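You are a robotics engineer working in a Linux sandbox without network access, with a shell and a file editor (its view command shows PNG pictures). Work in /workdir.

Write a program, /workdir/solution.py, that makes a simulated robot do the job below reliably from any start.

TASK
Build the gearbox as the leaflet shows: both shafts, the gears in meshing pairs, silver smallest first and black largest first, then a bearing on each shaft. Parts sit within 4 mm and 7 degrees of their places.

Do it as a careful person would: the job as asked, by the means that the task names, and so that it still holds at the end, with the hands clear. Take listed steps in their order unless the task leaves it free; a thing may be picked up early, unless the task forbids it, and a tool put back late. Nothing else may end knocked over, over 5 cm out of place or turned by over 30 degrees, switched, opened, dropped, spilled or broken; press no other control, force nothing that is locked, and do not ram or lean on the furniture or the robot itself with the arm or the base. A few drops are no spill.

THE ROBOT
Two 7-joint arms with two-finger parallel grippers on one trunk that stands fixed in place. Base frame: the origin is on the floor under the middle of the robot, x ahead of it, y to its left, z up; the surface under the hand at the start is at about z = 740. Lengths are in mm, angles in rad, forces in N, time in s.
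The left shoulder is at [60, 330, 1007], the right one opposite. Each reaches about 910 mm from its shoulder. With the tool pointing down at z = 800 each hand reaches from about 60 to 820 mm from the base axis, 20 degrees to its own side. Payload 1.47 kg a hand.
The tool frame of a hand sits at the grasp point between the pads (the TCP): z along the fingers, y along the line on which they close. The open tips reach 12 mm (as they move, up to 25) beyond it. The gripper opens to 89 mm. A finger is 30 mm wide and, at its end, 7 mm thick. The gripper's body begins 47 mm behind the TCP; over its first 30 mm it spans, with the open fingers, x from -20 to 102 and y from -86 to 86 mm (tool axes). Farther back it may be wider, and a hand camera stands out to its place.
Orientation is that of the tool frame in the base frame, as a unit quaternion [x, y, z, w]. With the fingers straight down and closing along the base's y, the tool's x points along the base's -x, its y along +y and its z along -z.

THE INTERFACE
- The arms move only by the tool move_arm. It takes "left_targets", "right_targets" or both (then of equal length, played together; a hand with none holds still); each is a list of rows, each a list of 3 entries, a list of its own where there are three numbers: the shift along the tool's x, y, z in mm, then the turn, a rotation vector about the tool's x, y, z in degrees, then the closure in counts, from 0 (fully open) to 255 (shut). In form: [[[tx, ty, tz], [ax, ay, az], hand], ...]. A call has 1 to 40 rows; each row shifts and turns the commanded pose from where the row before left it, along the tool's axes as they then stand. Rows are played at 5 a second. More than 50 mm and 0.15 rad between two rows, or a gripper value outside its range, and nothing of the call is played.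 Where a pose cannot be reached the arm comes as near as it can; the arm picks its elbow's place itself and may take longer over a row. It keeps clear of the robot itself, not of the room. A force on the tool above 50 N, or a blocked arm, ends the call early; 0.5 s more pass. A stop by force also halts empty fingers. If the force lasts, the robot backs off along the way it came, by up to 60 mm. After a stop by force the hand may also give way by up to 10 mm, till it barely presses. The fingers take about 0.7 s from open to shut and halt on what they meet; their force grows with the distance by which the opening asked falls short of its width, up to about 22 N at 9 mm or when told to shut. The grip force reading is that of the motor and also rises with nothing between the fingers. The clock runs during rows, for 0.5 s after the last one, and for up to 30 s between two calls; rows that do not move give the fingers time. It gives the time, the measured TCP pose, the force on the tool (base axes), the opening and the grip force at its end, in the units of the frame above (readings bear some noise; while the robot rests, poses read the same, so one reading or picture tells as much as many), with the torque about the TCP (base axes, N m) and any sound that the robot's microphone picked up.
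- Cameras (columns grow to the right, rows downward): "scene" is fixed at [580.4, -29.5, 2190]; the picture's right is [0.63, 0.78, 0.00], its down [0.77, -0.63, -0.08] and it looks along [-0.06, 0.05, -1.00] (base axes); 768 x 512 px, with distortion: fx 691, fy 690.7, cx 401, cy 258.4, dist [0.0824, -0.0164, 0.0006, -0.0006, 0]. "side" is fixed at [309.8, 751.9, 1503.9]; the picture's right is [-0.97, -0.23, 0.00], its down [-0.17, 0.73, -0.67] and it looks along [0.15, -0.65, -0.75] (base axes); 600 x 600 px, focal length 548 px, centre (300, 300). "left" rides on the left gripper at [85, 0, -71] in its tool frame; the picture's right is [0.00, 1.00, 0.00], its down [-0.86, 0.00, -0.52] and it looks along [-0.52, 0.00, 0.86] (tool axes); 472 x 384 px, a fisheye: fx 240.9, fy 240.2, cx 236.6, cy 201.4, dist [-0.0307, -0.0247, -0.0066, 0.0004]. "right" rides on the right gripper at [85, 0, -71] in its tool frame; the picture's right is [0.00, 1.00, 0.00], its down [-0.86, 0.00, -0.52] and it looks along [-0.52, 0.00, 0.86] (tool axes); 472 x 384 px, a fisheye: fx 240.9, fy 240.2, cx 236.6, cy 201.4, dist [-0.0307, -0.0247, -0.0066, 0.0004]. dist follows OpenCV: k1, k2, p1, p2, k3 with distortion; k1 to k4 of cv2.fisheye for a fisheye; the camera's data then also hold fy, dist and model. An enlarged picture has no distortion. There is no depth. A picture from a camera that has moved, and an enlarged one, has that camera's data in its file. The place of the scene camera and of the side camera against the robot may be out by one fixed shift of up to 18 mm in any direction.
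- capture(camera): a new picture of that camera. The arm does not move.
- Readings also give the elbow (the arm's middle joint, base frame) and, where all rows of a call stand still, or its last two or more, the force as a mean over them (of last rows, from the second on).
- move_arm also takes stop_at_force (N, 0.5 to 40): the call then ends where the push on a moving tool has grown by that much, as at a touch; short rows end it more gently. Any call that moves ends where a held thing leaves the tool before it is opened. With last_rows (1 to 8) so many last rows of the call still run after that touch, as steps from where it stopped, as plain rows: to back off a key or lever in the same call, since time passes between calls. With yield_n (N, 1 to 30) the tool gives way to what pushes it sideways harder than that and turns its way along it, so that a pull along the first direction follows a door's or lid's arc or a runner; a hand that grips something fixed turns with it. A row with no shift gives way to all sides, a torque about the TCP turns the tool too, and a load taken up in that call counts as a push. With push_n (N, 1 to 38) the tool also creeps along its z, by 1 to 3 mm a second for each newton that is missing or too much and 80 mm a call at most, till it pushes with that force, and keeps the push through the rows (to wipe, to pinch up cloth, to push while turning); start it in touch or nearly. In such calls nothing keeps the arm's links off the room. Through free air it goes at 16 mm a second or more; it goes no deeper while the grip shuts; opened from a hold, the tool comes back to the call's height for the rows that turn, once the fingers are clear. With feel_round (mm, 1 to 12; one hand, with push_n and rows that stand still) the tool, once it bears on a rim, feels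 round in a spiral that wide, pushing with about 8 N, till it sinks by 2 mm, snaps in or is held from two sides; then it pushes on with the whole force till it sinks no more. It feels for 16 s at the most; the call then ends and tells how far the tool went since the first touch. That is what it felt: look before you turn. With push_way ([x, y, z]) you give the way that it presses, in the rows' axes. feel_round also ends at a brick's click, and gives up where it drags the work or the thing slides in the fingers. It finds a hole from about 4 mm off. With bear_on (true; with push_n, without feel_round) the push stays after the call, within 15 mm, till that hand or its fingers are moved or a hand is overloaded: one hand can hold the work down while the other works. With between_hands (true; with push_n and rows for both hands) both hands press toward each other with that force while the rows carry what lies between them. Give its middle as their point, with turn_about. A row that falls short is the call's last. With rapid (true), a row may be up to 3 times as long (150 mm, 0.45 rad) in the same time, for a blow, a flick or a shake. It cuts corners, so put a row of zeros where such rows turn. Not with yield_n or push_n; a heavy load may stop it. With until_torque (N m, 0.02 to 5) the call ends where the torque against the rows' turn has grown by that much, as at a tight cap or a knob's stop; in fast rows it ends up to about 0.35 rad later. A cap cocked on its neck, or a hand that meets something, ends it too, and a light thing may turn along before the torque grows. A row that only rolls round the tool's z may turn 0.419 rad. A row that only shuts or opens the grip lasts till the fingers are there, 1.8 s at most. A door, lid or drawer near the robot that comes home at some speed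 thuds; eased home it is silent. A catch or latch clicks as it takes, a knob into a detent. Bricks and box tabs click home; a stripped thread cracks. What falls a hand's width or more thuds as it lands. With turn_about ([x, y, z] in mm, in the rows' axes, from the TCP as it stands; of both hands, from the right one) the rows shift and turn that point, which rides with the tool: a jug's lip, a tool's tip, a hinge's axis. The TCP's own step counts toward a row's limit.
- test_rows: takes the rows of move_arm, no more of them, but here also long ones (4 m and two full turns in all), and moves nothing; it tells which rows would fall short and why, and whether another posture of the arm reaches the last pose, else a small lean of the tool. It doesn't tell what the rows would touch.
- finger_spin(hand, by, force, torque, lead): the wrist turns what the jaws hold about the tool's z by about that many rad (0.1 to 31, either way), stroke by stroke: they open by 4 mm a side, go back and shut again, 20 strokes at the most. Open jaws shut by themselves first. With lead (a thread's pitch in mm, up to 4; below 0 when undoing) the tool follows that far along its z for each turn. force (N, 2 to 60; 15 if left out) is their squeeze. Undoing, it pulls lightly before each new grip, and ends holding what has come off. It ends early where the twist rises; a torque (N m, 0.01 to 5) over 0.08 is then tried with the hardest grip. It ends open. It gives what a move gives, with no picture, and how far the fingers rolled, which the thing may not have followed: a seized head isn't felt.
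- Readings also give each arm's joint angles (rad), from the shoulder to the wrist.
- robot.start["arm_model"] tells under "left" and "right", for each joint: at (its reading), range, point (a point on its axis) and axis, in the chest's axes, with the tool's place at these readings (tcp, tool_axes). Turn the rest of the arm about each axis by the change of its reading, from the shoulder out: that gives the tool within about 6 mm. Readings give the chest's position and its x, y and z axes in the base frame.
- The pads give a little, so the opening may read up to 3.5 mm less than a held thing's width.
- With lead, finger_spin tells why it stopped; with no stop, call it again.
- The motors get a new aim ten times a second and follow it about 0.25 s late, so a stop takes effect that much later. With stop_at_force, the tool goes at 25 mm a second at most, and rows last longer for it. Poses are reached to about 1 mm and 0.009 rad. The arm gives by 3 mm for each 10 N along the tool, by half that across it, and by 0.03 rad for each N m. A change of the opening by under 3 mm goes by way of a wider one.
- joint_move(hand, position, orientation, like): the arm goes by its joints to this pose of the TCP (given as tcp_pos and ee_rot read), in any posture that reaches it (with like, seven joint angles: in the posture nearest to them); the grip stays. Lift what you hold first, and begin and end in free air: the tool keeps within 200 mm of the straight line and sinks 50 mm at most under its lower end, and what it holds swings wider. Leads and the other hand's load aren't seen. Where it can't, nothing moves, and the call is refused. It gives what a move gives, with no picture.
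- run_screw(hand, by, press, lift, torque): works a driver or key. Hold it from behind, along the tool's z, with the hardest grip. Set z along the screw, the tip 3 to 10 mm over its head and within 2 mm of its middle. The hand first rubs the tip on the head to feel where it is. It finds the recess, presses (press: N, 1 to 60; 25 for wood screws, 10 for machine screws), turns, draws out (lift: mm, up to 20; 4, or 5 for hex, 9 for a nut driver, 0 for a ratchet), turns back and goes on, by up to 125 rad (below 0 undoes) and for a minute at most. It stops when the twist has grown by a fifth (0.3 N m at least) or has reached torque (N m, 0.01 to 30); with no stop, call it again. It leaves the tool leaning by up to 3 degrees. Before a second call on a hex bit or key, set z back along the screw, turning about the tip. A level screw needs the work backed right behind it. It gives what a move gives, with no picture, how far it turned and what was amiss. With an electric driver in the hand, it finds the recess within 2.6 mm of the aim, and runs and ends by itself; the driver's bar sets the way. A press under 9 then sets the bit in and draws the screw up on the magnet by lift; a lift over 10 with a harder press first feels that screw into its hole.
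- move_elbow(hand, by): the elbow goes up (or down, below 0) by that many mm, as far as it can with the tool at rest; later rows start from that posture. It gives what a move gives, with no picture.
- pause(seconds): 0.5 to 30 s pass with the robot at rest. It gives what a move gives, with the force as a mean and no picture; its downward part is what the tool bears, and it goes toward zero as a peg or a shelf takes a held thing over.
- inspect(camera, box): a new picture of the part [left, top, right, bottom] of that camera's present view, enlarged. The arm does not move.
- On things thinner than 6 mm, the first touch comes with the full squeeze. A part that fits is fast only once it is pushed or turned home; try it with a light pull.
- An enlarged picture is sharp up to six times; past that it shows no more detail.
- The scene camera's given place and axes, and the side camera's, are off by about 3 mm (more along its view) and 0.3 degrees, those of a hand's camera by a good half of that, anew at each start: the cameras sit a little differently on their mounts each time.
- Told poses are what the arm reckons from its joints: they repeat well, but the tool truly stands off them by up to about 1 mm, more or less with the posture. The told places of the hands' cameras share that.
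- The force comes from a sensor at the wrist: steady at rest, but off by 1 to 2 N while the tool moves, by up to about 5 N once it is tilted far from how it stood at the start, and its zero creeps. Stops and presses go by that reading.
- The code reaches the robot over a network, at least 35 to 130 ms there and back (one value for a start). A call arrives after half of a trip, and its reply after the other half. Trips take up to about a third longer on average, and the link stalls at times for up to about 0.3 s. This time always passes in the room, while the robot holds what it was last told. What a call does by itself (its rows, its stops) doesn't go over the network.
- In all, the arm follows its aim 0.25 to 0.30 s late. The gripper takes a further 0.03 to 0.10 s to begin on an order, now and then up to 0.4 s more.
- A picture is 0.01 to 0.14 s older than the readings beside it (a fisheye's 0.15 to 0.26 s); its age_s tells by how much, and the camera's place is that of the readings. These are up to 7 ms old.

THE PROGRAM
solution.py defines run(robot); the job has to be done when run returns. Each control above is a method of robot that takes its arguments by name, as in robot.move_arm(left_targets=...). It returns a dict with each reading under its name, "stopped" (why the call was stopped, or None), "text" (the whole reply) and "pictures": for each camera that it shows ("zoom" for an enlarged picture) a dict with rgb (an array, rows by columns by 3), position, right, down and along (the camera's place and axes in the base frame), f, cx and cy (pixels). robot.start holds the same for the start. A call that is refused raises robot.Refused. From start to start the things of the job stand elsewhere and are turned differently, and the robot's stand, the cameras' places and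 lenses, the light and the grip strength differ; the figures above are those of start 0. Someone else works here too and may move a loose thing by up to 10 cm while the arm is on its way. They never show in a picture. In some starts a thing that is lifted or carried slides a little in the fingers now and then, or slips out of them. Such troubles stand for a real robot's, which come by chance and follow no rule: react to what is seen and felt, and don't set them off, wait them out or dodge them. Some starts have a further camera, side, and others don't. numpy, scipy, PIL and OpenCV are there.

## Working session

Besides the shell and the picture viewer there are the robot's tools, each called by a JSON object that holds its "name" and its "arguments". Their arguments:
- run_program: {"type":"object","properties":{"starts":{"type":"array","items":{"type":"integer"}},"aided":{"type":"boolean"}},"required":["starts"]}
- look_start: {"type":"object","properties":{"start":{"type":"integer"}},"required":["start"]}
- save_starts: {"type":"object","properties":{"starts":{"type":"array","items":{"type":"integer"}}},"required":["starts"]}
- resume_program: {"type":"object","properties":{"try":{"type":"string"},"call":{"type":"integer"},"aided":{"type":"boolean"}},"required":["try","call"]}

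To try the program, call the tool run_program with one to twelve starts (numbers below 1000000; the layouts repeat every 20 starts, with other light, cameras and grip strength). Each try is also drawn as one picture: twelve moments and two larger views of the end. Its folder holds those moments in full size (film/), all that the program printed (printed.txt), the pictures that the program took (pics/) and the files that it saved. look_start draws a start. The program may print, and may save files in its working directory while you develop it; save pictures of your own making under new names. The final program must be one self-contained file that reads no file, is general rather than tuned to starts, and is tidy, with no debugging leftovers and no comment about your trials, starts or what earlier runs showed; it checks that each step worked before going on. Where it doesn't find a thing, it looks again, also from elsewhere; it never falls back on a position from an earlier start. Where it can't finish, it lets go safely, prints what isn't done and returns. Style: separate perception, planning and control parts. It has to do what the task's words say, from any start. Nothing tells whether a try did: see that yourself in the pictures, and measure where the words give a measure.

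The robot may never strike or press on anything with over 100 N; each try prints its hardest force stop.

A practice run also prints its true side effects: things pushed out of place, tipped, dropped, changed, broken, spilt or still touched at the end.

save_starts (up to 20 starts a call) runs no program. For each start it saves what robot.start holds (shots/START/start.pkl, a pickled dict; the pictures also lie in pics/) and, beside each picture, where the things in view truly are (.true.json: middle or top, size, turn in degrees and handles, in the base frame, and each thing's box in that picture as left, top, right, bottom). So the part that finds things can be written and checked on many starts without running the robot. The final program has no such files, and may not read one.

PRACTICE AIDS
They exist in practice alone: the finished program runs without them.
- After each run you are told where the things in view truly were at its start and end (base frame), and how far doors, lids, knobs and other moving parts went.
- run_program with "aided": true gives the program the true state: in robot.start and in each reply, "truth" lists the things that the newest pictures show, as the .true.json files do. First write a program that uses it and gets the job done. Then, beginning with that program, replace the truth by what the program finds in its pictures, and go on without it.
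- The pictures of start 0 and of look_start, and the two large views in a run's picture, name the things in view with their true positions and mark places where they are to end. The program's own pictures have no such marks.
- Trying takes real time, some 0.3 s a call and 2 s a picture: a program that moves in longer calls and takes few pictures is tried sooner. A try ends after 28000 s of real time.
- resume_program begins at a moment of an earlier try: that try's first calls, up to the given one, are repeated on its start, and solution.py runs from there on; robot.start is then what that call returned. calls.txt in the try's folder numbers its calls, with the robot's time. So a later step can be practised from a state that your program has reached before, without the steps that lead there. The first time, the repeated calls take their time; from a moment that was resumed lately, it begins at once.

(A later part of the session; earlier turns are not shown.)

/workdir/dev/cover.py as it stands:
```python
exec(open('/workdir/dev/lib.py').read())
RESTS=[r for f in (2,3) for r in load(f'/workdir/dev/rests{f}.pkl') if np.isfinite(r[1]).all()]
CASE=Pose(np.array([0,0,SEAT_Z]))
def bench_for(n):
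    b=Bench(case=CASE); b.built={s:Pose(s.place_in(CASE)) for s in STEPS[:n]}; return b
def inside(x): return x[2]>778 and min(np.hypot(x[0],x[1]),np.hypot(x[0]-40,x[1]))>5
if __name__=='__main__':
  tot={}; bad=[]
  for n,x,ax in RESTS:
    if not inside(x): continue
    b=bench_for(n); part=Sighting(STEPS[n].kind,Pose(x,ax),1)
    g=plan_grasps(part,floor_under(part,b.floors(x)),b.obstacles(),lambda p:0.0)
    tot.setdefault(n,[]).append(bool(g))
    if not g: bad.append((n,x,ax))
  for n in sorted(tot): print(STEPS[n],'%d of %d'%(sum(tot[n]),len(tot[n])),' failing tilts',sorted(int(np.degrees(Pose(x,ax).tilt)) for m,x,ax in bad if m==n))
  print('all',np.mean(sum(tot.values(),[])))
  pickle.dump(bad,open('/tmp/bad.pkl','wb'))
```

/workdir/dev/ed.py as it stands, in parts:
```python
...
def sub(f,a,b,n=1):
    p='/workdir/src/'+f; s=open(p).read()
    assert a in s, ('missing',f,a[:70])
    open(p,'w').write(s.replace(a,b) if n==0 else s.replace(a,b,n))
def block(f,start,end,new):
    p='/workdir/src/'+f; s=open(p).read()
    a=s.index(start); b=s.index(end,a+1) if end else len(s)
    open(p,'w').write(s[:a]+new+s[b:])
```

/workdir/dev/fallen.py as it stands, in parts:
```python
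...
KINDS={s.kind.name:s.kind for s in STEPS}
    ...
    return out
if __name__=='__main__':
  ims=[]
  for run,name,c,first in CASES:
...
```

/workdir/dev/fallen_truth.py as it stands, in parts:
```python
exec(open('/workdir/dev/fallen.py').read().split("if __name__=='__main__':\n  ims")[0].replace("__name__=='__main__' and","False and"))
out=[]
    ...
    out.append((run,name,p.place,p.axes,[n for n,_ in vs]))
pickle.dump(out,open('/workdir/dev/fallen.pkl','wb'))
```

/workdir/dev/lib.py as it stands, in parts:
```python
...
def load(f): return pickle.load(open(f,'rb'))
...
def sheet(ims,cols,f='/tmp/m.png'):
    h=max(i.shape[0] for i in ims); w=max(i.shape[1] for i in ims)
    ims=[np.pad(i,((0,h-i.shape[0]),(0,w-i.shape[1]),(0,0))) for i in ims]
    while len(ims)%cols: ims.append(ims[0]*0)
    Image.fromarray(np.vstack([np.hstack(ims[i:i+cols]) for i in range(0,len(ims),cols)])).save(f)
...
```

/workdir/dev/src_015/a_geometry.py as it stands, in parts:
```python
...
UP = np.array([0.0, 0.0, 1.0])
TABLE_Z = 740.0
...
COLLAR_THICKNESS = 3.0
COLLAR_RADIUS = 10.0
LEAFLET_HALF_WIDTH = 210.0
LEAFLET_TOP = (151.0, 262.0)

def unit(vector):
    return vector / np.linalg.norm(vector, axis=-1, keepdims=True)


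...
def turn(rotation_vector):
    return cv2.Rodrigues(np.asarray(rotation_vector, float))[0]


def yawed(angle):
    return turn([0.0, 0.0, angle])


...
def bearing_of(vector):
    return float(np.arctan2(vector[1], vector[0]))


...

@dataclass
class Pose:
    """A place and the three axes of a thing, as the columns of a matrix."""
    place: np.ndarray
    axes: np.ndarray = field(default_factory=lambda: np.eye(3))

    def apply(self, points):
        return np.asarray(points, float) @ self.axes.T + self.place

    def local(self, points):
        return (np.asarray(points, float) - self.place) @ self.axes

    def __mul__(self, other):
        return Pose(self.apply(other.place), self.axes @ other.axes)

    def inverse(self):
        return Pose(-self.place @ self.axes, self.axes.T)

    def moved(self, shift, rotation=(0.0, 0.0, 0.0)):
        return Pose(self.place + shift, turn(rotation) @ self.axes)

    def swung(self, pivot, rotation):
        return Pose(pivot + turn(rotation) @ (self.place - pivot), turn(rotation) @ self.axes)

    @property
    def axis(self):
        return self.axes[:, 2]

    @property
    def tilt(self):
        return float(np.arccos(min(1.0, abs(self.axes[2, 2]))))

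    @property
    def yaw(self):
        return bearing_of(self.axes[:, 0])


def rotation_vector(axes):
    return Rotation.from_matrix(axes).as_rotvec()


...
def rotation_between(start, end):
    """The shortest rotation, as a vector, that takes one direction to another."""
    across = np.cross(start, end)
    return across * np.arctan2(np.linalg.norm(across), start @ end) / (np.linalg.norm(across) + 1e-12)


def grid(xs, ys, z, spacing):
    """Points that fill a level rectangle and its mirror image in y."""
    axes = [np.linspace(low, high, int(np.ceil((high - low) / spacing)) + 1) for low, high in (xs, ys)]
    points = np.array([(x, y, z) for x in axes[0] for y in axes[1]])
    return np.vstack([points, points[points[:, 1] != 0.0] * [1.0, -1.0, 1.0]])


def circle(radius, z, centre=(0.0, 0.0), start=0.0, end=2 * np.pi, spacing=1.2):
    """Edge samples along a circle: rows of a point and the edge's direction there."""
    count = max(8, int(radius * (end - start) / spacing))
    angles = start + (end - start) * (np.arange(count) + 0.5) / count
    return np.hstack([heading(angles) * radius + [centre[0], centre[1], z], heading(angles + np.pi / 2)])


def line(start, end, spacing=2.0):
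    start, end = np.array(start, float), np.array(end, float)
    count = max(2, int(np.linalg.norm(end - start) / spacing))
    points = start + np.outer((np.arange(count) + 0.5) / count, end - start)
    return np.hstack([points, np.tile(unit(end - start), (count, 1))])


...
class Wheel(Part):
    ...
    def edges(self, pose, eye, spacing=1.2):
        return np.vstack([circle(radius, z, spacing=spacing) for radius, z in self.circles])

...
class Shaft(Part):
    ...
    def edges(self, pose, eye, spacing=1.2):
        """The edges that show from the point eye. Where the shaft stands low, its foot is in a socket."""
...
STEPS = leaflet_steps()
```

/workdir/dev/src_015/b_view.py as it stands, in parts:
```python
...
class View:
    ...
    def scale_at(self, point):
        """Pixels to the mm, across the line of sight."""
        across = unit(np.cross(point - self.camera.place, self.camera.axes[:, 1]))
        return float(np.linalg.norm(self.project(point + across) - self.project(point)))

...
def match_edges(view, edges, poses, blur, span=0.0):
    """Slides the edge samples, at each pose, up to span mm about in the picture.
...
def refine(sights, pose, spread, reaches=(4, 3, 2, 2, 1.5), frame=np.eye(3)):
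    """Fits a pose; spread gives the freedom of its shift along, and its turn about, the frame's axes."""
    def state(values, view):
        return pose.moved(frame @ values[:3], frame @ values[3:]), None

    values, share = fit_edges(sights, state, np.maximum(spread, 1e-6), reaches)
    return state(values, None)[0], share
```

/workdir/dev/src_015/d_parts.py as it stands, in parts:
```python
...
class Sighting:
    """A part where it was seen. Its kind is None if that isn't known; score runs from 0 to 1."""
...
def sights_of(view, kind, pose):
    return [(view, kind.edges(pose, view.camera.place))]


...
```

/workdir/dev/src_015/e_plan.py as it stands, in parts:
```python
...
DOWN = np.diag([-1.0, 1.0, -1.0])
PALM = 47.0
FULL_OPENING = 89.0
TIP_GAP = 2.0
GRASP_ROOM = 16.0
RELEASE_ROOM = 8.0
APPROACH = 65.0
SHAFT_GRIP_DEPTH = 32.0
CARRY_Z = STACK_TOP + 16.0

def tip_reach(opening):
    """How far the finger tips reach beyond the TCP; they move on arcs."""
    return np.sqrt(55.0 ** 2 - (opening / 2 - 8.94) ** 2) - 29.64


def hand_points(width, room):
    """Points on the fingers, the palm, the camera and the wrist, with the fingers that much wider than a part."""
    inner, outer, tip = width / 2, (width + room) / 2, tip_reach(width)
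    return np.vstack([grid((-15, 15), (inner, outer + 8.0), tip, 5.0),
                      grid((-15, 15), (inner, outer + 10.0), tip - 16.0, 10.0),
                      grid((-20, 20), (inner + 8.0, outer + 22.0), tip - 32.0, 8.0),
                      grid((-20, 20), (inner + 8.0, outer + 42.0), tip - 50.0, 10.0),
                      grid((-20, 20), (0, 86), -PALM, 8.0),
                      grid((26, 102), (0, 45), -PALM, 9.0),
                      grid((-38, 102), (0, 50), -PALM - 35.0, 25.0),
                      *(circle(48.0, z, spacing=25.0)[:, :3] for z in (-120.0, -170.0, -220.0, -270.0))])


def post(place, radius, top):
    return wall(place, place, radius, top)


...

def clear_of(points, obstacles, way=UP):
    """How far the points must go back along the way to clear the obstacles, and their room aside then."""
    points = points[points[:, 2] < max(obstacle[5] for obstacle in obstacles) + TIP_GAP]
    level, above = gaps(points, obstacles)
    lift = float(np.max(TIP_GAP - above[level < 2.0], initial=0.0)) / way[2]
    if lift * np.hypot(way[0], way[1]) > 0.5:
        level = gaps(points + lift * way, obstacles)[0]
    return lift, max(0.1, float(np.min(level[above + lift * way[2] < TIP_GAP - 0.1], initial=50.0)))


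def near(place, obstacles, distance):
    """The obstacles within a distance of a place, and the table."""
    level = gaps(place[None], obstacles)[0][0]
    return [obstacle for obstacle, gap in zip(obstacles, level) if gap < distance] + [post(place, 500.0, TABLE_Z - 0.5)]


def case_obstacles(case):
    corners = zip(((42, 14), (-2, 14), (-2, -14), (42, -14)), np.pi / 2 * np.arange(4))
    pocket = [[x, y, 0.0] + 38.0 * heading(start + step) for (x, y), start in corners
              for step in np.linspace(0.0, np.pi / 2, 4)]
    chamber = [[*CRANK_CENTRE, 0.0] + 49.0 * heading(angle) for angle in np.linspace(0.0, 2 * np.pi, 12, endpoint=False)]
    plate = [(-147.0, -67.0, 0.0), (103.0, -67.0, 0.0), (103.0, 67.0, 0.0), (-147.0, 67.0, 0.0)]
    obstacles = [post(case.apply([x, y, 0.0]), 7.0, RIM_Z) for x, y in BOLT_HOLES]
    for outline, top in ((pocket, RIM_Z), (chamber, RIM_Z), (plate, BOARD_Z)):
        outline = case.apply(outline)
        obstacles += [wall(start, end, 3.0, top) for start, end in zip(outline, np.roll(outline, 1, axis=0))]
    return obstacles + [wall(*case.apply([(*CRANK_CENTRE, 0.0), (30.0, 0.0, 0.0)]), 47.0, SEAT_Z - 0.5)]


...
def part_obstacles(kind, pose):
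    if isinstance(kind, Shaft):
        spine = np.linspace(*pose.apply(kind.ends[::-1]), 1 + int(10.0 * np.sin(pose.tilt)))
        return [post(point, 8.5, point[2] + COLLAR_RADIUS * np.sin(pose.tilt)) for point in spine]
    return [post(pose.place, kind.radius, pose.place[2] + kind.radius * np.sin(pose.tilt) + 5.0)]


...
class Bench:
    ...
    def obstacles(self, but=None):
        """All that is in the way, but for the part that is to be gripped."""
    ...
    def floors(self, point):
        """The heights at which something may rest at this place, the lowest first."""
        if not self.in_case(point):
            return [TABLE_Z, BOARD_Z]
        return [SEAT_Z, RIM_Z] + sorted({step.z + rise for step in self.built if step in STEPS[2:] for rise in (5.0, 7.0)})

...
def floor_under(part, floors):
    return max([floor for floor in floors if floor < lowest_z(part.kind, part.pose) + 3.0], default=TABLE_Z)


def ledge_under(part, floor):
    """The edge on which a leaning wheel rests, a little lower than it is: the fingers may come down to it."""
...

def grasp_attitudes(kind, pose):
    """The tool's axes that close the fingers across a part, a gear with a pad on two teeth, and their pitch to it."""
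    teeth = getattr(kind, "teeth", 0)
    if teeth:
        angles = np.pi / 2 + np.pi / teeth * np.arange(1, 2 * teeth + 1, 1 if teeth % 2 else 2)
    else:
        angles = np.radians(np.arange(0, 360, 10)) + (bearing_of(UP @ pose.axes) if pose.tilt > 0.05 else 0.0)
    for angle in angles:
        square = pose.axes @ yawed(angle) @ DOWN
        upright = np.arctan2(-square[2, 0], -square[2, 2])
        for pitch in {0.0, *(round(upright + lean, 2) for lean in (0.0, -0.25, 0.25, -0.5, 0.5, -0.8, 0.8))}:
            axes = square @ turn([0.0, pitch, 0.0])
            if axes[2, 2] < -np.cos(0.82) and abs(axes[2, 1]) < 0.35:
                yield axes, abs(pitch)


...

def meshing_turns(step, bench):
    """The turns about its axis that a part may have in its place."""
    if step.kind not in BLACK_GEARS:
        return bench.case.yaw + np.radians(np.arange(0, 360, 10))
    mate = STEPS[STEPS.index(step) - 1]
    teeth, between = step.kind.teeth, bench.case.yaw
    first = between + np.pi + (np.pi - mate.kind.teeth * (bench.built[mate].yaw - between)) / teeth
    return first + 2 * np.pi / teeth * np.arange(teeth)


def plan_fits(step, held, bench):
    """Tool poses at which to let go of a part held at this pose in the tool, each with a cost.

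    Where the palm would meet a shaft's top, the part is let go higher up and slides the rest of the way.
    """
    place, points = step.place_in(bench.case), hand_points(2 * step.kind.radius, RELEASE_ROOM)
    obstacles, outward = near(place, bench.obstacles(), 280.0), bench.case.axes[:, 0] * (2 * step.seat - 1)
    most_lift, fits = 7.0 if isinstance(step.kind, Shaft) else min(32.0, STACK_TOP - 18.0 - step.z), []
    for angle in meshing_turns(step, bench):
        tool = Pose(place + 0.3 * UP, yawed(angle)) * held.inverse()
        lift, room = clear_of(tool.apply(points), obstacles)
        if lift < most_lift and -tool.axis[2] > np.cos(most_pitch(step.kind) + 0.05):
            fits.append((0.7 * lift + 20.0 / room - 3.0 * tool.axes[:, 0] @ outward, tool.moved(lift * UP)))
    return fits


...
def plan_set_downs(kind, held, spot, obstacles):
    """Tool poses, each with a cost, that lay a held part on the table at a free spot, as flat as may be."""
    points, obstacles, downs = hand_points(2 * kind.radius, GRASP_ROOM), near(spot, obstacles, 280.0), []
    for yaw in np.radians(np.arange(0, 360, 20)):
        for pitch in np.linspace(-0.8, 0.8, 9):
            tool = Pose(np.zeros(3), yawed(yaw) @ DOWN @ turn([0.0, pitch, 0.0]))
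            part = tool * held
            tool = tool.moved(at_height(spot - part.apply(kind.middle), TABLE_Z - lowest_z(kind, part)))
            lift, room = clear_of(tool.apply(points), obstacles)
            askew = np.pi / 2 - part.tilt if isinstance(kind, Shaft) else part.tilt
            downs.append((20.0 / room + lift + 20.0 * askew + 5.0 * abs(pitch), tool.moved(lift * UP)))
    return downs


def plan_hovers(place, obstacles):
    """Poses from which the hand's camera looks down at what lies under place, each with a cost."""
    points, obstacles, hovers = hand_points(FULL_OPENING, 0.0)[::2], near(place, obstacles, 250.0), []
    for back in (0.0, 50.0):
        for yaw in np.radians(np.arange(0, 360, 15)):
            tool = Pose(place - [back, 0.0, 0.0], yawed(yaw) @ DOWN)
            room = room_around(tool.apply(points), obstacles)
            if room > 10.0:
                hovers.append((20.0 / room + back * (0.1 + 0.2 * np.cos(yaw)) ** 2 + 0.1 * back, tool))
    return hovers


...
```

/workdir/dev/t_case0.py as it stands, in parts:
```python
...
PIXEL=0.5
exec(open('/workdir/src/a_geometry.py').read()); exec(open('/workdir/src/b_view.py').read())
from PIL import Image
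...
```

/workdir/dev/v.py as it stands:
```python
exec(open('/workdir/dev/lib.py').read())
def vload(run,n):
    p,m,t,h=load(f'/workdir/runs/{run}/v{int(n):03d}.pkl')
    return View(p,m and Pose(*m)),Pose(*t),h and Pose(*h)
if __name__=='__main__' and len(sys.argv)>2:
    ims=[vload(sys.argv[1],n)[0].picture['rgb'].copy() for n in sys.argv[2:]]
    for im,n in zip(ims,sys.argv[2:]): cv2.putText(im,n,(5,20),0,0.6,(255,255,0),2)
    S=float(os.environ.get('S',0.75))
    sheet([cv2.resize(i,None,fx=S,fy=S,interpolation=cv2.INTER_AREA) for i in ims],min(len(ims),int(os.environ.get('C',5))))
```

```bash
cd /workdir; cat > /tmp/e1.py <<'E'
exec(open('/workdir/dev/ed.py').read())
block('e_plan.py','def hand_points','def post(','''def hand_points(width, room):
    """Points on the fingers, the palm, the camera and the wrist, with the fingers that much wider than a part."""
    inner, outer, tip = width / 2, (width + room) / 2, tip_reach(width)
    return np.vstack([grid((-15, 15), (inner, outer + 7.5), tip, 6.0),
                      *(grid((-15, 15), (inner, outer + 7.5 + 0.15 * back), tip - back, 15.0) for back in (6.0, 12.0, 18.0, 25.0)),
                      grid((-20, 20), (inner + 8.0, outer + 22.0), tip - 32.0, 10.0),
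                      grid((-20, 20), (inner + 8.0, outer + 32.0), tip - 41.0, 14.0),
                      grid((-20, 20), (inner + 8.0, outer + 42.0), tip - 50.0, 12.0),
                      grid((-20, 20), (0, 86), -PALM, 10.0),
                      grid((26, 102), (0, 45), -PALM, 11.0),
                      grid((-38, 102), (0, 50), -PALM - 35.0, 25.0),
                      *(circle(48.0, z, spacing=25.0)[:, :3] for z in (-120.0, -170.0, -220.0, -270.0))])


''')
block('e_plan.py','def clear_of','def case_obstacles','''class Relief:
    """The obstacles about a place as maps of their height, widened by ever larger margins."""
    MARGINS = np.array([1.2, 2.0, 3.0, 4.5, 7.0, 12.0, 25.0])
    CELL, CELLS = 0.7, 640

    def __init__(self, place, obstacles, floor=TABLE_Z):
        self.corner = place[:2] - self.CELL * self.CELLS / 2
        layers = [np.full((self.CELLS, self.CELLS), floor - 0.5, np.float32) for _ in self.MARGINS]
        for *ends, radius, top in sorted(obstacles, key=lambda obstacle: obstacle[5]):
            start, end = np.rint((np.reshape(ends, (2, 2)) - self.corner) / self.CELL).astype(int).tolist()
            for layer, margin in zip(layers, self.MARGINS) if top > floor else ():
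                cv2.line(layer, start, end, float(top), round(2 * (radius + margin) / self.CELL))
        self.heights, self.highest = np.stack(layers, -1), layers[-1].max()

    def shortfalls(self, points):
        """For sets of points, how much too low they are for each margin."""
        cells = np.clip(np.rint((points[..., :2] - self.corner) / self.CELL).astype(int), 0, self.CELLS - 1)
        return (self.heights[cells[..., 1], cells[..., 0]] + TIP_GAP - points[..., 2:]).max(-2, initial=0.0)

    def room(self, points):
        """The widest margin that sets of points keep, or 0."""
        return ((self.shortfalls(points) < 0.1) * self.MARGINS).max(-1)

    def clear(self, tool, points):
        """How far a tool with these points must be lifted to keep the usual margin, and its room then."""
        lift = float(self.shortfalls(tool.apply(points))[1])
        return lift, float(self.room(tool.apply(points) + lift * UP))


''')
block('e_plan.py','def grasp_attitudes','def meshing_turns','''@dataclass
class Grasp(Pose):
    """A pose of the tool, the width of what it grips there, and by how much more the fingers open first."""
    width: float = 0.0
    room: float = 0.0


def most_pitch(kind):
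    """The greatest angle between the tool and a held part's axis at which the part can be fitted."""
    return 1.15 if isinstance(kind, Shaft) else 0.55


def grips_across(kind, pose):
    """Ways to close the fingers across a part's axis, a gear with a pad on two teeth.

    Each gives the tool's axes, a point, the most and the least that the tips may pass it, and a cost.
    """
    teeth = getattr(kind, "teeth", 0)
    if teeth:
        angles = np.pi / 2 + np.pi / teeth * np.arange(1, 2 * teeth + 1, 1 if teeth % 2 else 2)
    else:
        angles = np.radians(np.arange(0, 360, 10)) + (bearing_of(UP @ pose.axes) if pose.tilt > 0.05 else 0.0)
    for angle in angles:
        square = pose.axes @ yawed(angle) @ DOWN
        upright = np.arctan2(-square[2, 0], -square[2, 2])
        for pitch in {0.0, *(round(upright + lean, 2) for lean in (0.0, -0.25, 0.25, -0.5, 0.5, -0.8, 0.8))}:
            axes, slant = square @ turn([0.0, pitch, 0.0]), abs(np.sin(pitch))
            cost = 15.0 * abs(axes[2, 1]) + (25.0 * abs(pitch) if abs(pitch) < most_pitch(kind) else SET_DOWN_COST)
            if isinstance(kind, Shaft):
                yield axes, pose.apply((kind.top - SHAFT_GRIP_DEPTH - 12.0 * slant) * UP), (24.0, 2.5), cost
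            else:
                yield axes, pose.place, (kind.top - TIP_GAP + 5.0 * slant, kind.top - 6.5 + 3.0 * slant), cost


def grips_by_faces(kind, pose):
    """Ways to pinch the upper edge of a leaning wheel by its two faces, given as grips_across does."""
    level = unit(np.cross(UP, pose.axis))
    for side in (-1.0, 1.0):
        square = np.column_stack([side * level, side * pose.axis, np.cross(level, pose.axis)])
        for roll, cost in ((0.0, 0.0), (0.2, 5.0)):
            for pitch in (0.0, -0.3, 0.3, -0.6, 0.6):
                axes = square @ turn([0.0, pitch, 0.0])
                yield turn(roll * level) @ axes, pose.place - kind.radius * axes[:, 2], (18.0, 8.0), SET_DOWN_COST + cost


def plan_grasps(part, floor, obstacles, roughness):
    """Grasps for a part, each with a cost."""
    kind, pose = part.kind, part.pose
    wheel, leaning = isinstance(kind, Wheel), pose.tilt > 0.05
    relief = Relief(pose.place, obstacles + ([ledge_under(part, floor)] if leaning and wheel else []), floor)
    grips = [(2 * kind.radius, grips_across(kind, pose))] + [(FACE_WIDTH, grips_by_faces(kind, pose))] * (wheel and leaning)
    doubt = 10.0 if wheel and leaning else 60.0 if wheel or leaning else 0.0
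    shifts = np.array([0.0, -4.5, 4.5, -9.5, 9.5] if wheel or leaning else [0.0])[:, None]
    lacks, grasps = np.linspace(0.0, 1.0, 8), []
    for width, ways in grips:
        tip, hands = tip_reach(width), [(room, hand_points(width, room)) for room in (GRASP_ROOM, TIGHT_ROOM)]
        pads = grid((-17, 17), (width / 2 - 4.0, (width + GRASP_ROOM) / 2 + 10.0), tip, 3.0)
        for axes, point, (most, least), cost in ways:
            if -axes[2, 2] < np.cos(MOST_LEAN):
                continue
            places = point + shifts[..., None] * axes[:, 0] + np.outer(most + lacks * (least - most) - tip, axes[:, 2])
            costs = cost - 8.0 * axes[2, 2] + 8.0 + 13.0 * lacks + 0.05 * shifts ** 2 + 0.2 * abs(shifts)
            for room, hand in hands:
                hand = hand @ axes.T
                free = relief.room(places[:, :, None] + hand[hand[:, 2] + places[..., 2].min() < relief.highest + TIP_GAP])
                for row, total in enumerate(costs + 0.8 * (GRASP_ROOM - room) + 20.0 / (free + 1e-9)):
                    grasp = Grasp(places[row, total.argmin()], axes, width, room)
                    if total.min() < 1e3 and relief.room(hand[::3] + grasp.apply(-APPROACH * UP)) > 4.0:
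                        grasps.append((total.min() + doubt * roughness(grasp.apply(pads)), grasp))
    return grasps


def between_pads(held):
    """A part's pose in the tool once the pads have drawn it midway between them and square to them."""
    axis = held.axis * ([0.0, 1.0, 0.0] if abs(held.axis[1]) > 0.7 else [1.0, 0.0, 1.0])
    return Pose(held.place * [1.0, 0.0, 1.0], turn(rotation_between(held.axis, unit(axis))) @ held.axes)


''')
sub('e_plan.py','GRASP_ROOM = 16.0\nRELEASE_ROOM = 8.0\n','GRASP_ROOM = 16.0\nTIGHT_ROOM = 8.0\nMOST_LEAN = 1.1\nSET_DOWN_COST = 45.0\n')
sub('e_plan.py','RELEASE_ROOM','TIGHT_ROOM',0); sub('g_job.py','RELEASE_ROOM','TIGHT_ROOM',0)
sub('a_geometry.py','COLLAR_RADIUS = 10.0\n','COLLAR_RADIUS = 10.0\nFACE_WIDTH = 10.0\n')
sub('e_plan.py','obstacles, outward = near(place, bench.obstacles(), 280.0),','relief, outward = Relief(place, bench.obstacles()),')
sub('e_plan.py','''lift, room = clear_of(tool.apply(points), obstacles)
        if lift < most''','''lift, room = relief.clear(tool, points)
        if lift < most''')
sub('e_plan.py','points, obstacles, downs = hand_points(2 * kind.radius, GRASP_ROOM), near(spot, obstacles, 280.0), []','points, relief, downs = hand_points(2 * kind.radius, GRASP_ROOM), Relief(spot, obstacles), []')
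sub('e_plan.py','lift, room = clear_of(tool.apply(points), obstacles)','lift, room = relief.clear(tool, points)')
sub('e_plan.py','points, obstacles, hovers = hand_points(FULL_OPENING, 0.0)[::2], near(place, obstacles, 250.0), []','points, hovers = hand_points(FULL_OPENING, 0.0)[::2], []')
E
python3 /tmp/e1.py; python3 - <<'E'
import re
s=open('/workdir/dev/cover.py').read()
s=s.replace("tot.setdefault(n,[]).append(bool(g))","tot.setdefault(n,[]).append(bool(g)); kinds.append(min(g,key=lambda x:x[0]) if g else None)").replace("tot={}; bad=[]","tot={}; bad=[]; kinds=[]").replace("for n,x,ax in RESTS:","for n,x,ax in RESTS[::int(sys.argv[1])]:")
s+='''  ks=[k for k in kinds if k]; print('pinch',sum(k[1].width==10 for k in ks),'tight',sum(k[1].room<10 for k in ks),'direct',sum(k[0]<45 for k in ks),'of',len(ks))\n'''
open('/workdir/dev/cover.py','w').write(s)
E
time OMP_NUM_THREADS=1 timeout 500 python3 dev/cover.py 3
```

```text
smallest silver gear on the main seat 3 of 16  failing tilts [0, 0, 0, 0, 0, 0, 0, 0, 0, 0, 0, 28, 89]
largest black gear on the lay seat 12 of 13  failing tilts [27]
small silver gear on the main seat 4 of 16  failing tilts [0, 28, 29, 30, 34, 34, 35, 35, 41, 53, 89, 89]
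large black gear on the lay seat 10 of 10  failing tilts []
large silver gear on the main seat 11 of 13  failing tilts [32, 89]
small black gear on the lay seat 5 of 5  failing tilts []
largest silver gear on the main seat 7 of 12  failing tilts [0, 20, 72, 89, 89]
smallest black gear on the lay seat 4 of 6  failing tilts [48, 89]
ball bearing on the main seat 0 of 15  failing tilts [0, 0, 34, 48, 49, 59, 60, 70, 88, 89, 89, 89, 89, 89, 89]
ball bearing on the lay seat 1 of 11  failing tilts [0, 0, 0, 0, 3, 21, 40, 55, 61, 62]
all 0.48717948717948717
pinch 19 tight 12 direct 28 of 57
real	1m6.526s
user	1m6.060s
sys	0m0.423s
```

```bash
cd /workdir; cat > dev/plot_bad.py <<'E'
exec(open('/workdir/dev/cover.py').read().split("if __name__")[0])
bad=load('/tmp/bad.pkl'); ims=[]
for n,x,ax in bad[:60]:
    b=bench_for(n); k=STEPS[n].kind; S=1.3
    im=np.full((180,200,3),255,np.uint8); px=lambda p:(int((p[0]+55)*S),int((p[1]+68)*S))
    for o in sorted(b.obstacles(),key=lambda o:o[5]):
        if o[5]>780: g=int(np.clip(220-(o[5]-790)*2.5,0,255)); cv2.line(im,px(o[:2]),px(o[2:4]),(g,g,g),int(2*o[4]*S))
    for z,c in((-5,(0,0,255)),(5,(255,0,0))):
        cv2.polylines(im,[np.array([px(p) for p in Pose(x,ax).apply(circle(k.radius,z)[:,:3])])],True,c)
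    cv2.putText(im,'%d t%d z%d'%(n,np.degrees(Pose(x,ax).tilt),x[2]),(2,12),0,0.45,(0,120,0)); ims.append(im)
sheet(ims,10)
E
python3 dev/plot_bad.py
```

```text
(no output)
```

View /tmp/m.png

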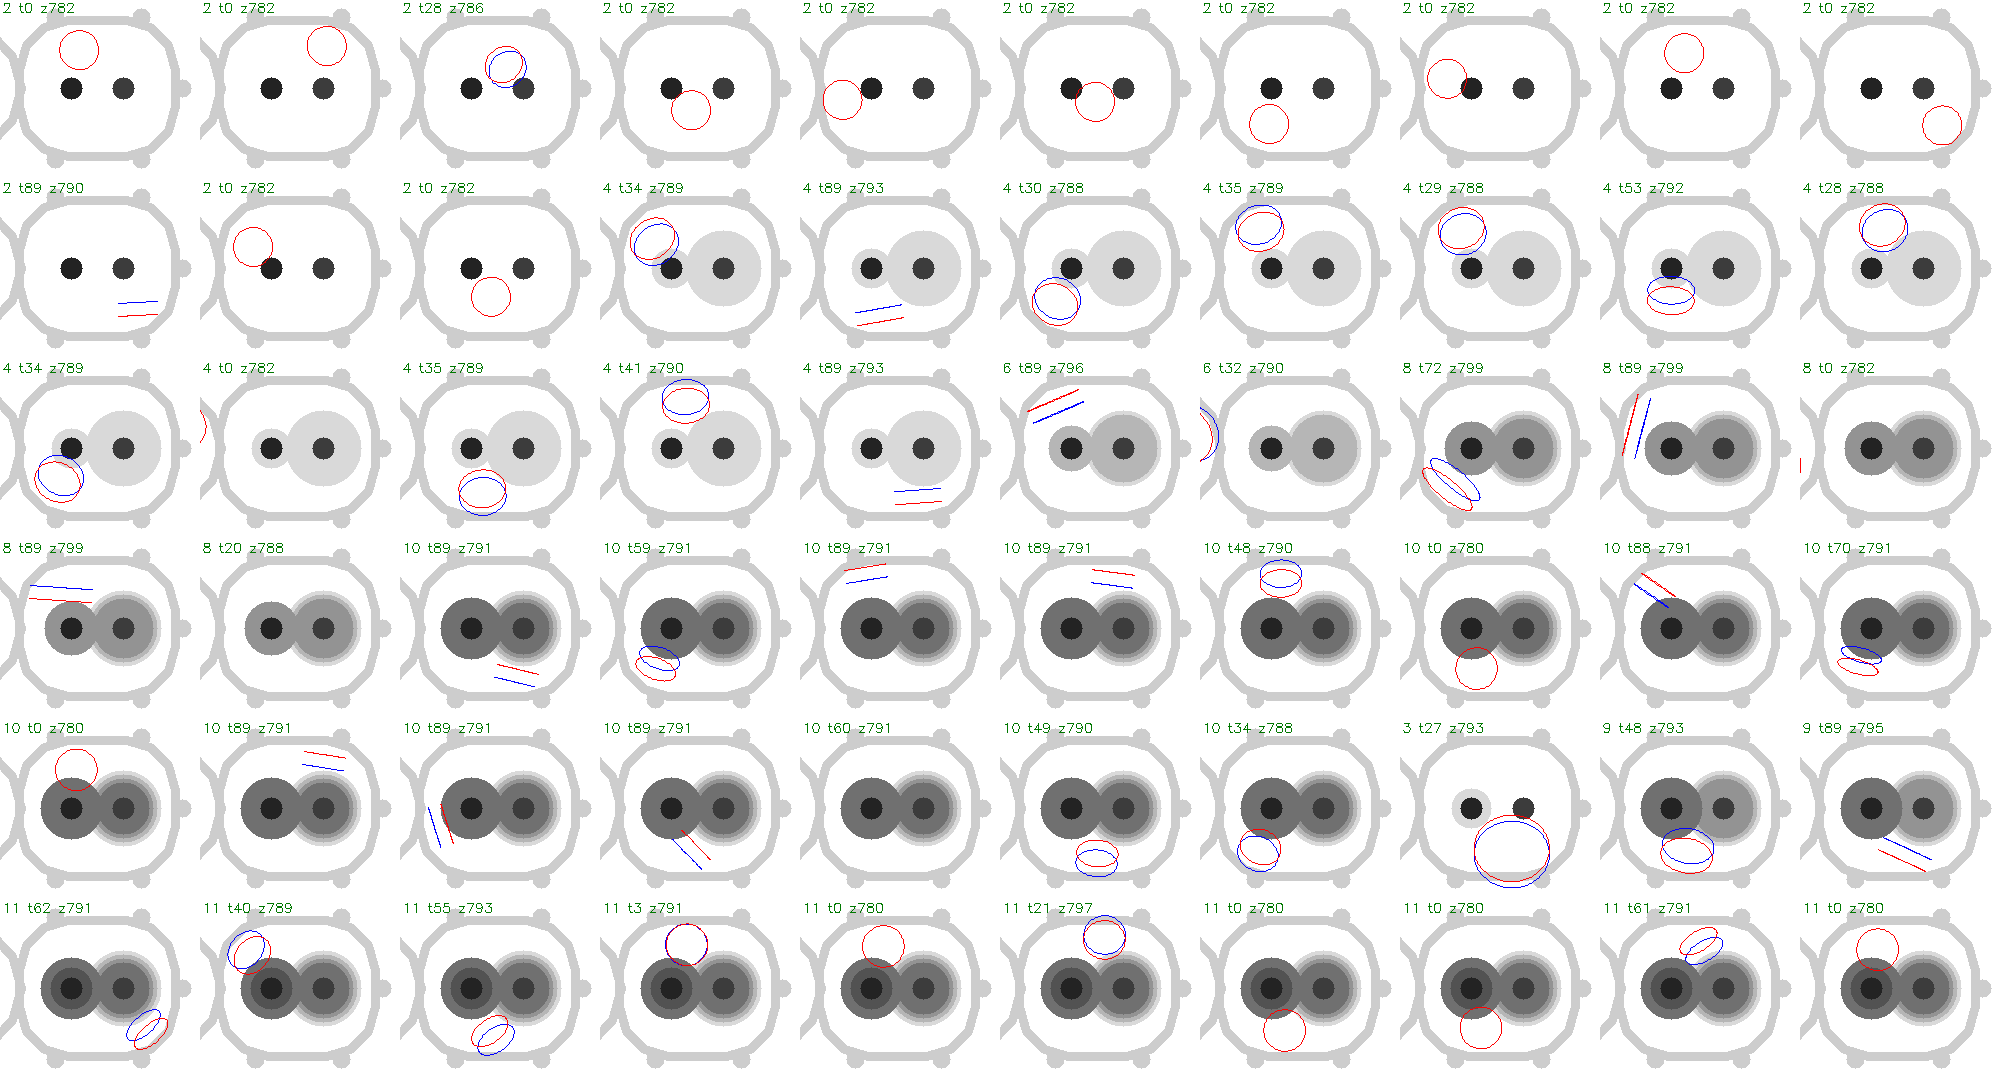

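```bash
cd /workdir; cat > /tmp/e2.py <<'E'
exec(open('/workdir/dev/ed.py').read())
sub('e_plan.py','(0.0, -0.25, 0.25, -0.5, 0.5, -0.8, 0.8))}','np.outer(LEANS, [-1.0, 1.0]).ravel())}')
sub('e_plan.py','MOST_LEAN = 1.1\n','LEANS = (0.0, 0.1, 0.2, 0.3, 0.42, 0.58, 0.8)\nMOST_LEAN = 1.1\n')
sub('e_plan.py','[0.0, -4.5, 4.5, -9.5, 9.5] if wheel or leaning else [0.0])[:, None]','np.linspace(-12.0, 12.0, 13) if wheel or leaning else [0.0])[:, None]')
sub('e_plan.py','''        for roll, cost in ((0.0, 0.0), (0.2, 5.0)):
            for pitch in (0.0, -0.3, 0.3, -0.6, 0.6):
                axes = square @ turn([0.0, pitch, 0.0])
                yield turn(roll * level) @ axes, pose.place - kind.radius * axes[:, 2], (18.0, 8.0), SET_DOWN_COST + cost
''','''        for roll in (0.0, -0.2, 0.2, -0.4, 0.4):
            for pitch in (0.0, -0.3, 0.3, -0.6, 0.6):
                axes = square @ turn([0.0, pitch, 0.0])
                yield (turn(roll * level) @ axes, pose.place - (kind.radius - 5.0) * axes[:, 2], (13.0, 2.5),
                       SET_DOWN_COST + 30.0 * abs(roll))
''')
sub('e_plan.py','[1.2, 2.0, 3.0, 4.5, 7.0, 12.0, 25.0]','[0.5, 1.2, 2.0, 3.0, 4.5, 7.0, 12.0, 25.0]')
sub('e_plan.py','(tool.apply(points))[1])','(tool.apply(points))[2])')
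sub('e_plan.py','post(point, 8.5, point[2]','post(point, 7.5 if kind.black else 6.0, point[2]')
sub('e_plan.py','for step in np.linspace(0.0, np.pi / 2, 4)]','for step in np.linspace(0.0, np.pi / 2, 7)]')
sub('e_plan.py','np.linspace(0.0, 2 * np.pi, 12, endpoint=False)]\n    plate','np.linspace(0.0, 2 * np.pi, 20, endpoint=False)]\n    plate')
sub('e_plan.py','for back in (6.0, 12.0, 18.0, 25.0)),','for back in (6.0, 12.0, 18.0, 25.0, 32.0)),')
sub('e_plan.py','''outer + 22.0), tip - 32.0, 10.0),
                      grid((-20, 20), (inner + 8.0, outer + 32.0), tip - 41.0, 14.0),''','''outer + 28.0), tip - 38.0, 10.0),''')
E
python3 /tmp/e2.py; sed -i 's/for n,x,ax in RESTS\[::int(sys.argv\[1\])\]:/for n,x,ax in RESTS[int(sys.argv[2])::int(sys.argv[1])]:\n    x=x+[0,0,0.4]/' dev/cover.py; time (OMP_NUM_THREADS=1 timeout 570 python3 dev/cover.py 6 3 > /tmp/c1.txt & OMP_NUM_THREADS=1 timeout 570 python3 dev/cover.py 6 0 >/tmp/c0.txt; wait); cat /tmp/c1.txt /tmp/c0.txt; python3 - <<'E'
import cv2
im=cv2.imread('/workdir/start0/pics/000_side.png'); cv2.imwrite('/tmp/m.png',cv2.resize(im,None,fx=2,fy=2,interpolation=cv2.INTER_CUBIC))
E
```

```text
smallest silver gear on the main seat 6 of 7  failing tilts [89]
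largest black gear on the lay seat 7 of 7  failing tilts []
small silver gear on the main seat 5 of 8  failing tilts [29, 30, 34]
large black gear on the lay seat 6 of 6  failing tilts []
large silver gear on the main seat 8 of 8  failing tilts []
small black gear on the lay seat 1 of 1  failing tilts []
largest silver gear on the main seat 5 of 5  failing tilts []
smallest black gear on the lay seat 1 of 2  failing tilts [48]
ball bearing on the main seat 0 of 8  failing tilts [0, 34, 48, 60, 88, 89, 89, 89]
ball bearing on the lay seat 1 of 5  failing tilts [0, 0, 40, 61]
all 0.7017543859649122
pinch 13 tight 16 direct 15 of 40
smallest silver gear on the main seat 6 of 9  failing tilts [0, 0, 28]
largest black gear on the lay seat 6 of 6  failing tilts []
small silver gear on the main seat 5 of 8  failing tilts [34, 35, 53]
large black gear on the lay seat 4 of 4  failing tilts []
large silver gear on the main seat 5 of 5  failing tilts []
small black gear on the lay seat 4 of 4  failing tilts []
largest silver gear on the main seat 5 of 7  failing tilts [20, 72]
smallest black gear on the lay seat 4 of 4  failing tilts []
ball bearing on the main seat 0 of 7  failing tilts [0, 49, 59, 70, 89, 89, 89]
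ball bearing on the lay seat 1 of 6  failing tilts [0, 0, 3, 55, 62]
all 0.6666666666666666
pinch 9 tight 12 direct 18 of 40
real	3m4.688s
user	6m3.108s
sys	0m2.468s
```

```bash
cd /workdir; cat > dev/cover2.py <<'E'
exec(open('/workdir/dev/cover.py').read().split("if __name__")[0])
L=[r for r in RESTS if r[0]>=10 and inside(r[1])][int(sys.argv[1])::5]
for n,x,ax in L:
    x=x+[0,0,0.4]; part=Sighting(STEPS[n].kind,Pose(x,ax),1); res=[]
    for m in (8,6,4):
        b=bench_for(m); g=plan_grasps(part,floor_under(part,b.floors(x)),b.obstacles(),lambda p:0.0)
        res.append(round(min(c for c,_ in g)) if g else None)
    print(n,x,int(np.degrees(part.pose.tilt)),res,flush=True)
E
time (OMP_NUM_THREADS=1 timeout 570 python3 dev/cover2.py 0 > /tmp/c1.txt & OMP_NUM_THREADS=1 timeout 570 python3 dev/cover2.py 2 >/tmp/c0.txt; wait); cat /tmp/c1.txt /tmp/c0.txt
```

```text
10 [ 19.5   32.42 791.11] 51 [None, None, 54]
10 [-80.95   2.84 781.35] 0 [21, 21, 21]
10 [-12.43 -27.69 786.89] 25 [None, None, None]
10 [ -7.41 -26.87 792.32] 69 [None, None, 121]
10 [ -9.15  25.18 792.34] 70 [None, None, None]
10 [  9.59  33.46 781.35] 0 [None, None, None]
10 [-19.73 -22.82 791.82] 89 [None, None, 111]
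10 [ 30.74 -35.88 791.82] 89 [None, None, 91]
11 [ 58.36  31.61 792.  ] 62 [None, None, None]
11 [ 16.48  36.21 794.13] 55 [None, None, None]
11 [  8.69 -33.44 781.35] 0 [None, None, None]
11 [ 25.44 -39.2  797.59] 21 [35, 35, 35]
11 [ 36.16  36.82 791.79] 59 [None, None, 70]
11 [  4.74 -29.78 781.35] 0 [None, None, None]
10 [-73.73 -14.09 781.35] 0 [33, 33, 33]
10 [-26.1   40.05 801.35] 2 [23, 23, 23]
10 [ 15.51  31.13 790.04] 43 [None, None, None]
10 [-82.71   2.2  781.35] 0 [20, 20, 20]
10 [ -6.99  22.43 791.82] 89 [None, None, 103]
10 [ 16.42  28.04 792.12] 64 [None, None, 102]
10 [-22.33 -20.01 791.41] 54 [None, None, None]
10 [ 10.21  38.31 791.82] 89 [None, None, None]
11 [ 26.66  32.59 791.82] 89 [None, None, 88]
11 [ 52.73  33.62 792.14] 64 [None, None, None]
11 [ 44.67  39.47 791.92] 60 [None, None, None]
11 [ 10.11  32.37 781.35] 0 [None, None, None]
11 [ 23.   -32.52 791.97] 61 [None, None, None]
real	2m41.209s
user	4m57.225s
sys	0m3.614s
```

```bash
cd /workdir; cat > dev/scan.py <<'E'
exec(open('/workdir/dev/fallen.py').read().split("if __name__=='__main__':\n  ims")[0].replace("__name__=='__main__' and","False and"))
from scipy import fft
FALLEN=[(run,KINDS[name],Pose(p,a),ns) for run,name,p,a,ns in load('/workdir/dev/fallen.pkl')]
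def flank(kind,pose,eye,spacing):
    eye=pose.local(eye); near=bearing_of(eye); side=np.hypot(eye[0],eye[1])/np.linalg.norm(eye)
    if side<0.5: return np.zeros((0,6))
    if not kind.teeth: return circle(15.62,-5.0*np.sign(eye[2]),start=near-1.4,end=near+1.4,spacing=spacing)
    arcs=np.vstack([circle(kind.teeth,z,start=near-1.1,end=near+1.1,spacing=spacing/side**2) for z in(-2.0,2.0)])
    arcs[:,3:]=UP
    return arcs
if __name__=='__main__':
  for run,kind,p,ns in FALLEN[:2]:
    for n in ns:
        v=vload(run,n)[0]; q=refine(sights_of(v,kind,p),p,[1,1,1,.03,.03,.03],(3,2,1.5))[0]
        ob=np.degrees(np.arccos(abs(unit(v.camera.place-p.place)@p.axis))); f=flank(kind,q,v.camera.place,1.2); e=kind.edges(q,v.camera.place)
        print(run,n,'obl %.0f px/mm %.1f'%(ob,v.scale_at(p.place)),'face',[round(match_edges(v,e,[q],b)[0][0],2) for b in(.2,.35,.5,.7)],'tread',len(f) and [round(match_edges(v,f,[q],b)[0][0],2) for b in(.2,.35,.5,.7)],len(f),len(e))
E
python3 dev/scan.py
```

```text
015_start47 65 obl 44 px/mm 4.9 face [0.63, 0.56, 0.48, 0.38] tread [0.08, 0.07, 0.05, 0.04] 38 312
015_start47 66 obl 18 px/mm 3.3 face [0.6, 0.58, 0.53, 0.47] tread 0 0 312
015_start47 68 obl 29 px/mm 2.9 face [0.55, 0.54, 0.5, 0.45] tread 0 0 312
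015_start47 70 obl 29 px/mm 2.4 face [0.52, 0.52, 0.47, 0.43] tread 0 0 312
015_start47 71 obl 67 px/mm 4.0 face [0.3, 0.35, 0.36, 0.34] tread [0.24, 0.3, 0.26, 0.19] 68 312
015_start47 80 obl 72 px/mm 4.1 face [0.26, 0.3, 0.3, 0.27] tread [0.3, 0.36, 0.35, 0.29] 72 312
015_start47 94 obl 46 px/mm 3.8 face [0.62, 0.56, 0.47, 0.39] tread [0.13, 0.12, 0.09, 0.05] 40 312
015_start47 99 obl 24 px/mm 3.3 face [0.36, 0.33, 0.28, 0.24] tread 0 0 312
015_start47 101 obl 65 px/mm 4.0 face [0.63, 0.58, 0.52, 0.46] tread [0.38, 0.37, 0.32, 0.23] 66 312
015_start47 103 obl 37 px/mm 3.5 face [0.6, 0.54, 0.47, 0.38] tread [0.33, 0.29, 0.23, 0.11] 28 312
015_start47 121 obl 54 px/mm 4.0 face [0.2, 0.27, 0.3, 0.3] tread [0.13, 0.18, 0.13, 0.1] 54 312
015_start47 126 obl 18 px/mm 3.2 face [0.51, 0.5, 0.46, 0.37] tread 0 0 312
015_start47 128 obl 66 px/mm 4.0 face [0.68, 0.64, 0.57, 0.49] tread [0.42, 0.41, 0.35, 0.26] 66 312
015_start47 130 obl 54 px/mm 3.8 face [0.62, 0.56, 0.45, 0.37] tread [0.17, 0.15, 0.09, 0.02] 52 312
015_start47 164 obl 47 px/mm 3.0 face [0.66, 0.65, 0.61, 0.56] tread [0.07, 0.06, 0.04, 0.0] 42 312
014_start37 85 obl 34 px/mm 5.1 face [0.38, 0.35, 0.3, 0.23] tread [-0.02, -0.02, -0.04, -0.04] 24 312
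014_start37 86 obl 8 px/mm 3.2 face [0.27, 0.26, 0.24, 0.2] tread 0 0 312
014_start37 88 obl 18 px/mm 2.8 face [0.42, 0.41, 0.35, 0.3] tread 0 0 312
014_start37 91 obl 50 px/mm 3.4 face [0.47, 0.49, 0.47, 0.4] tread [0.19, 0.12, 0.05, 0.03] 46 312
014_start37 100 obl 57 px/mm 2.8 face [0.52, 0.53, 0.52, 0.48] tread [0.15, 0.15, 0.13, 0.1] 56 312
014_start37 101 obl 57 px/mm 2.8 face [0.49, 0.5, 0.49, 0.46] tread [0.11, 0.11, 0.1, 0.06] 56 312
014_start37 102 obl 44 px/mm 3.4 face [0.47, 0.49, 0.45, 0.37] tread [0.18, 0.15, 0.09, 0.07] 40 312
014_start37 103 obl 44 px/mm 3.3 face [0.49, 0.48, 0.45, 0.4] tread [0.16, 0.14, 0.09, 0.07] 38 312
014_start37 104 obl 44 px/mm 3.3 face [0.47, 0.48, 0.44, 0.39] tread [0.1, 0.1, 0.11, 0.11] 38 312
014_start37 105 obl 44 px/mm 3.3 face [0.47, 0.48, 0.44, 0.39] tread [0.14, 0.11, 0.09, 0.09] 38 312
```

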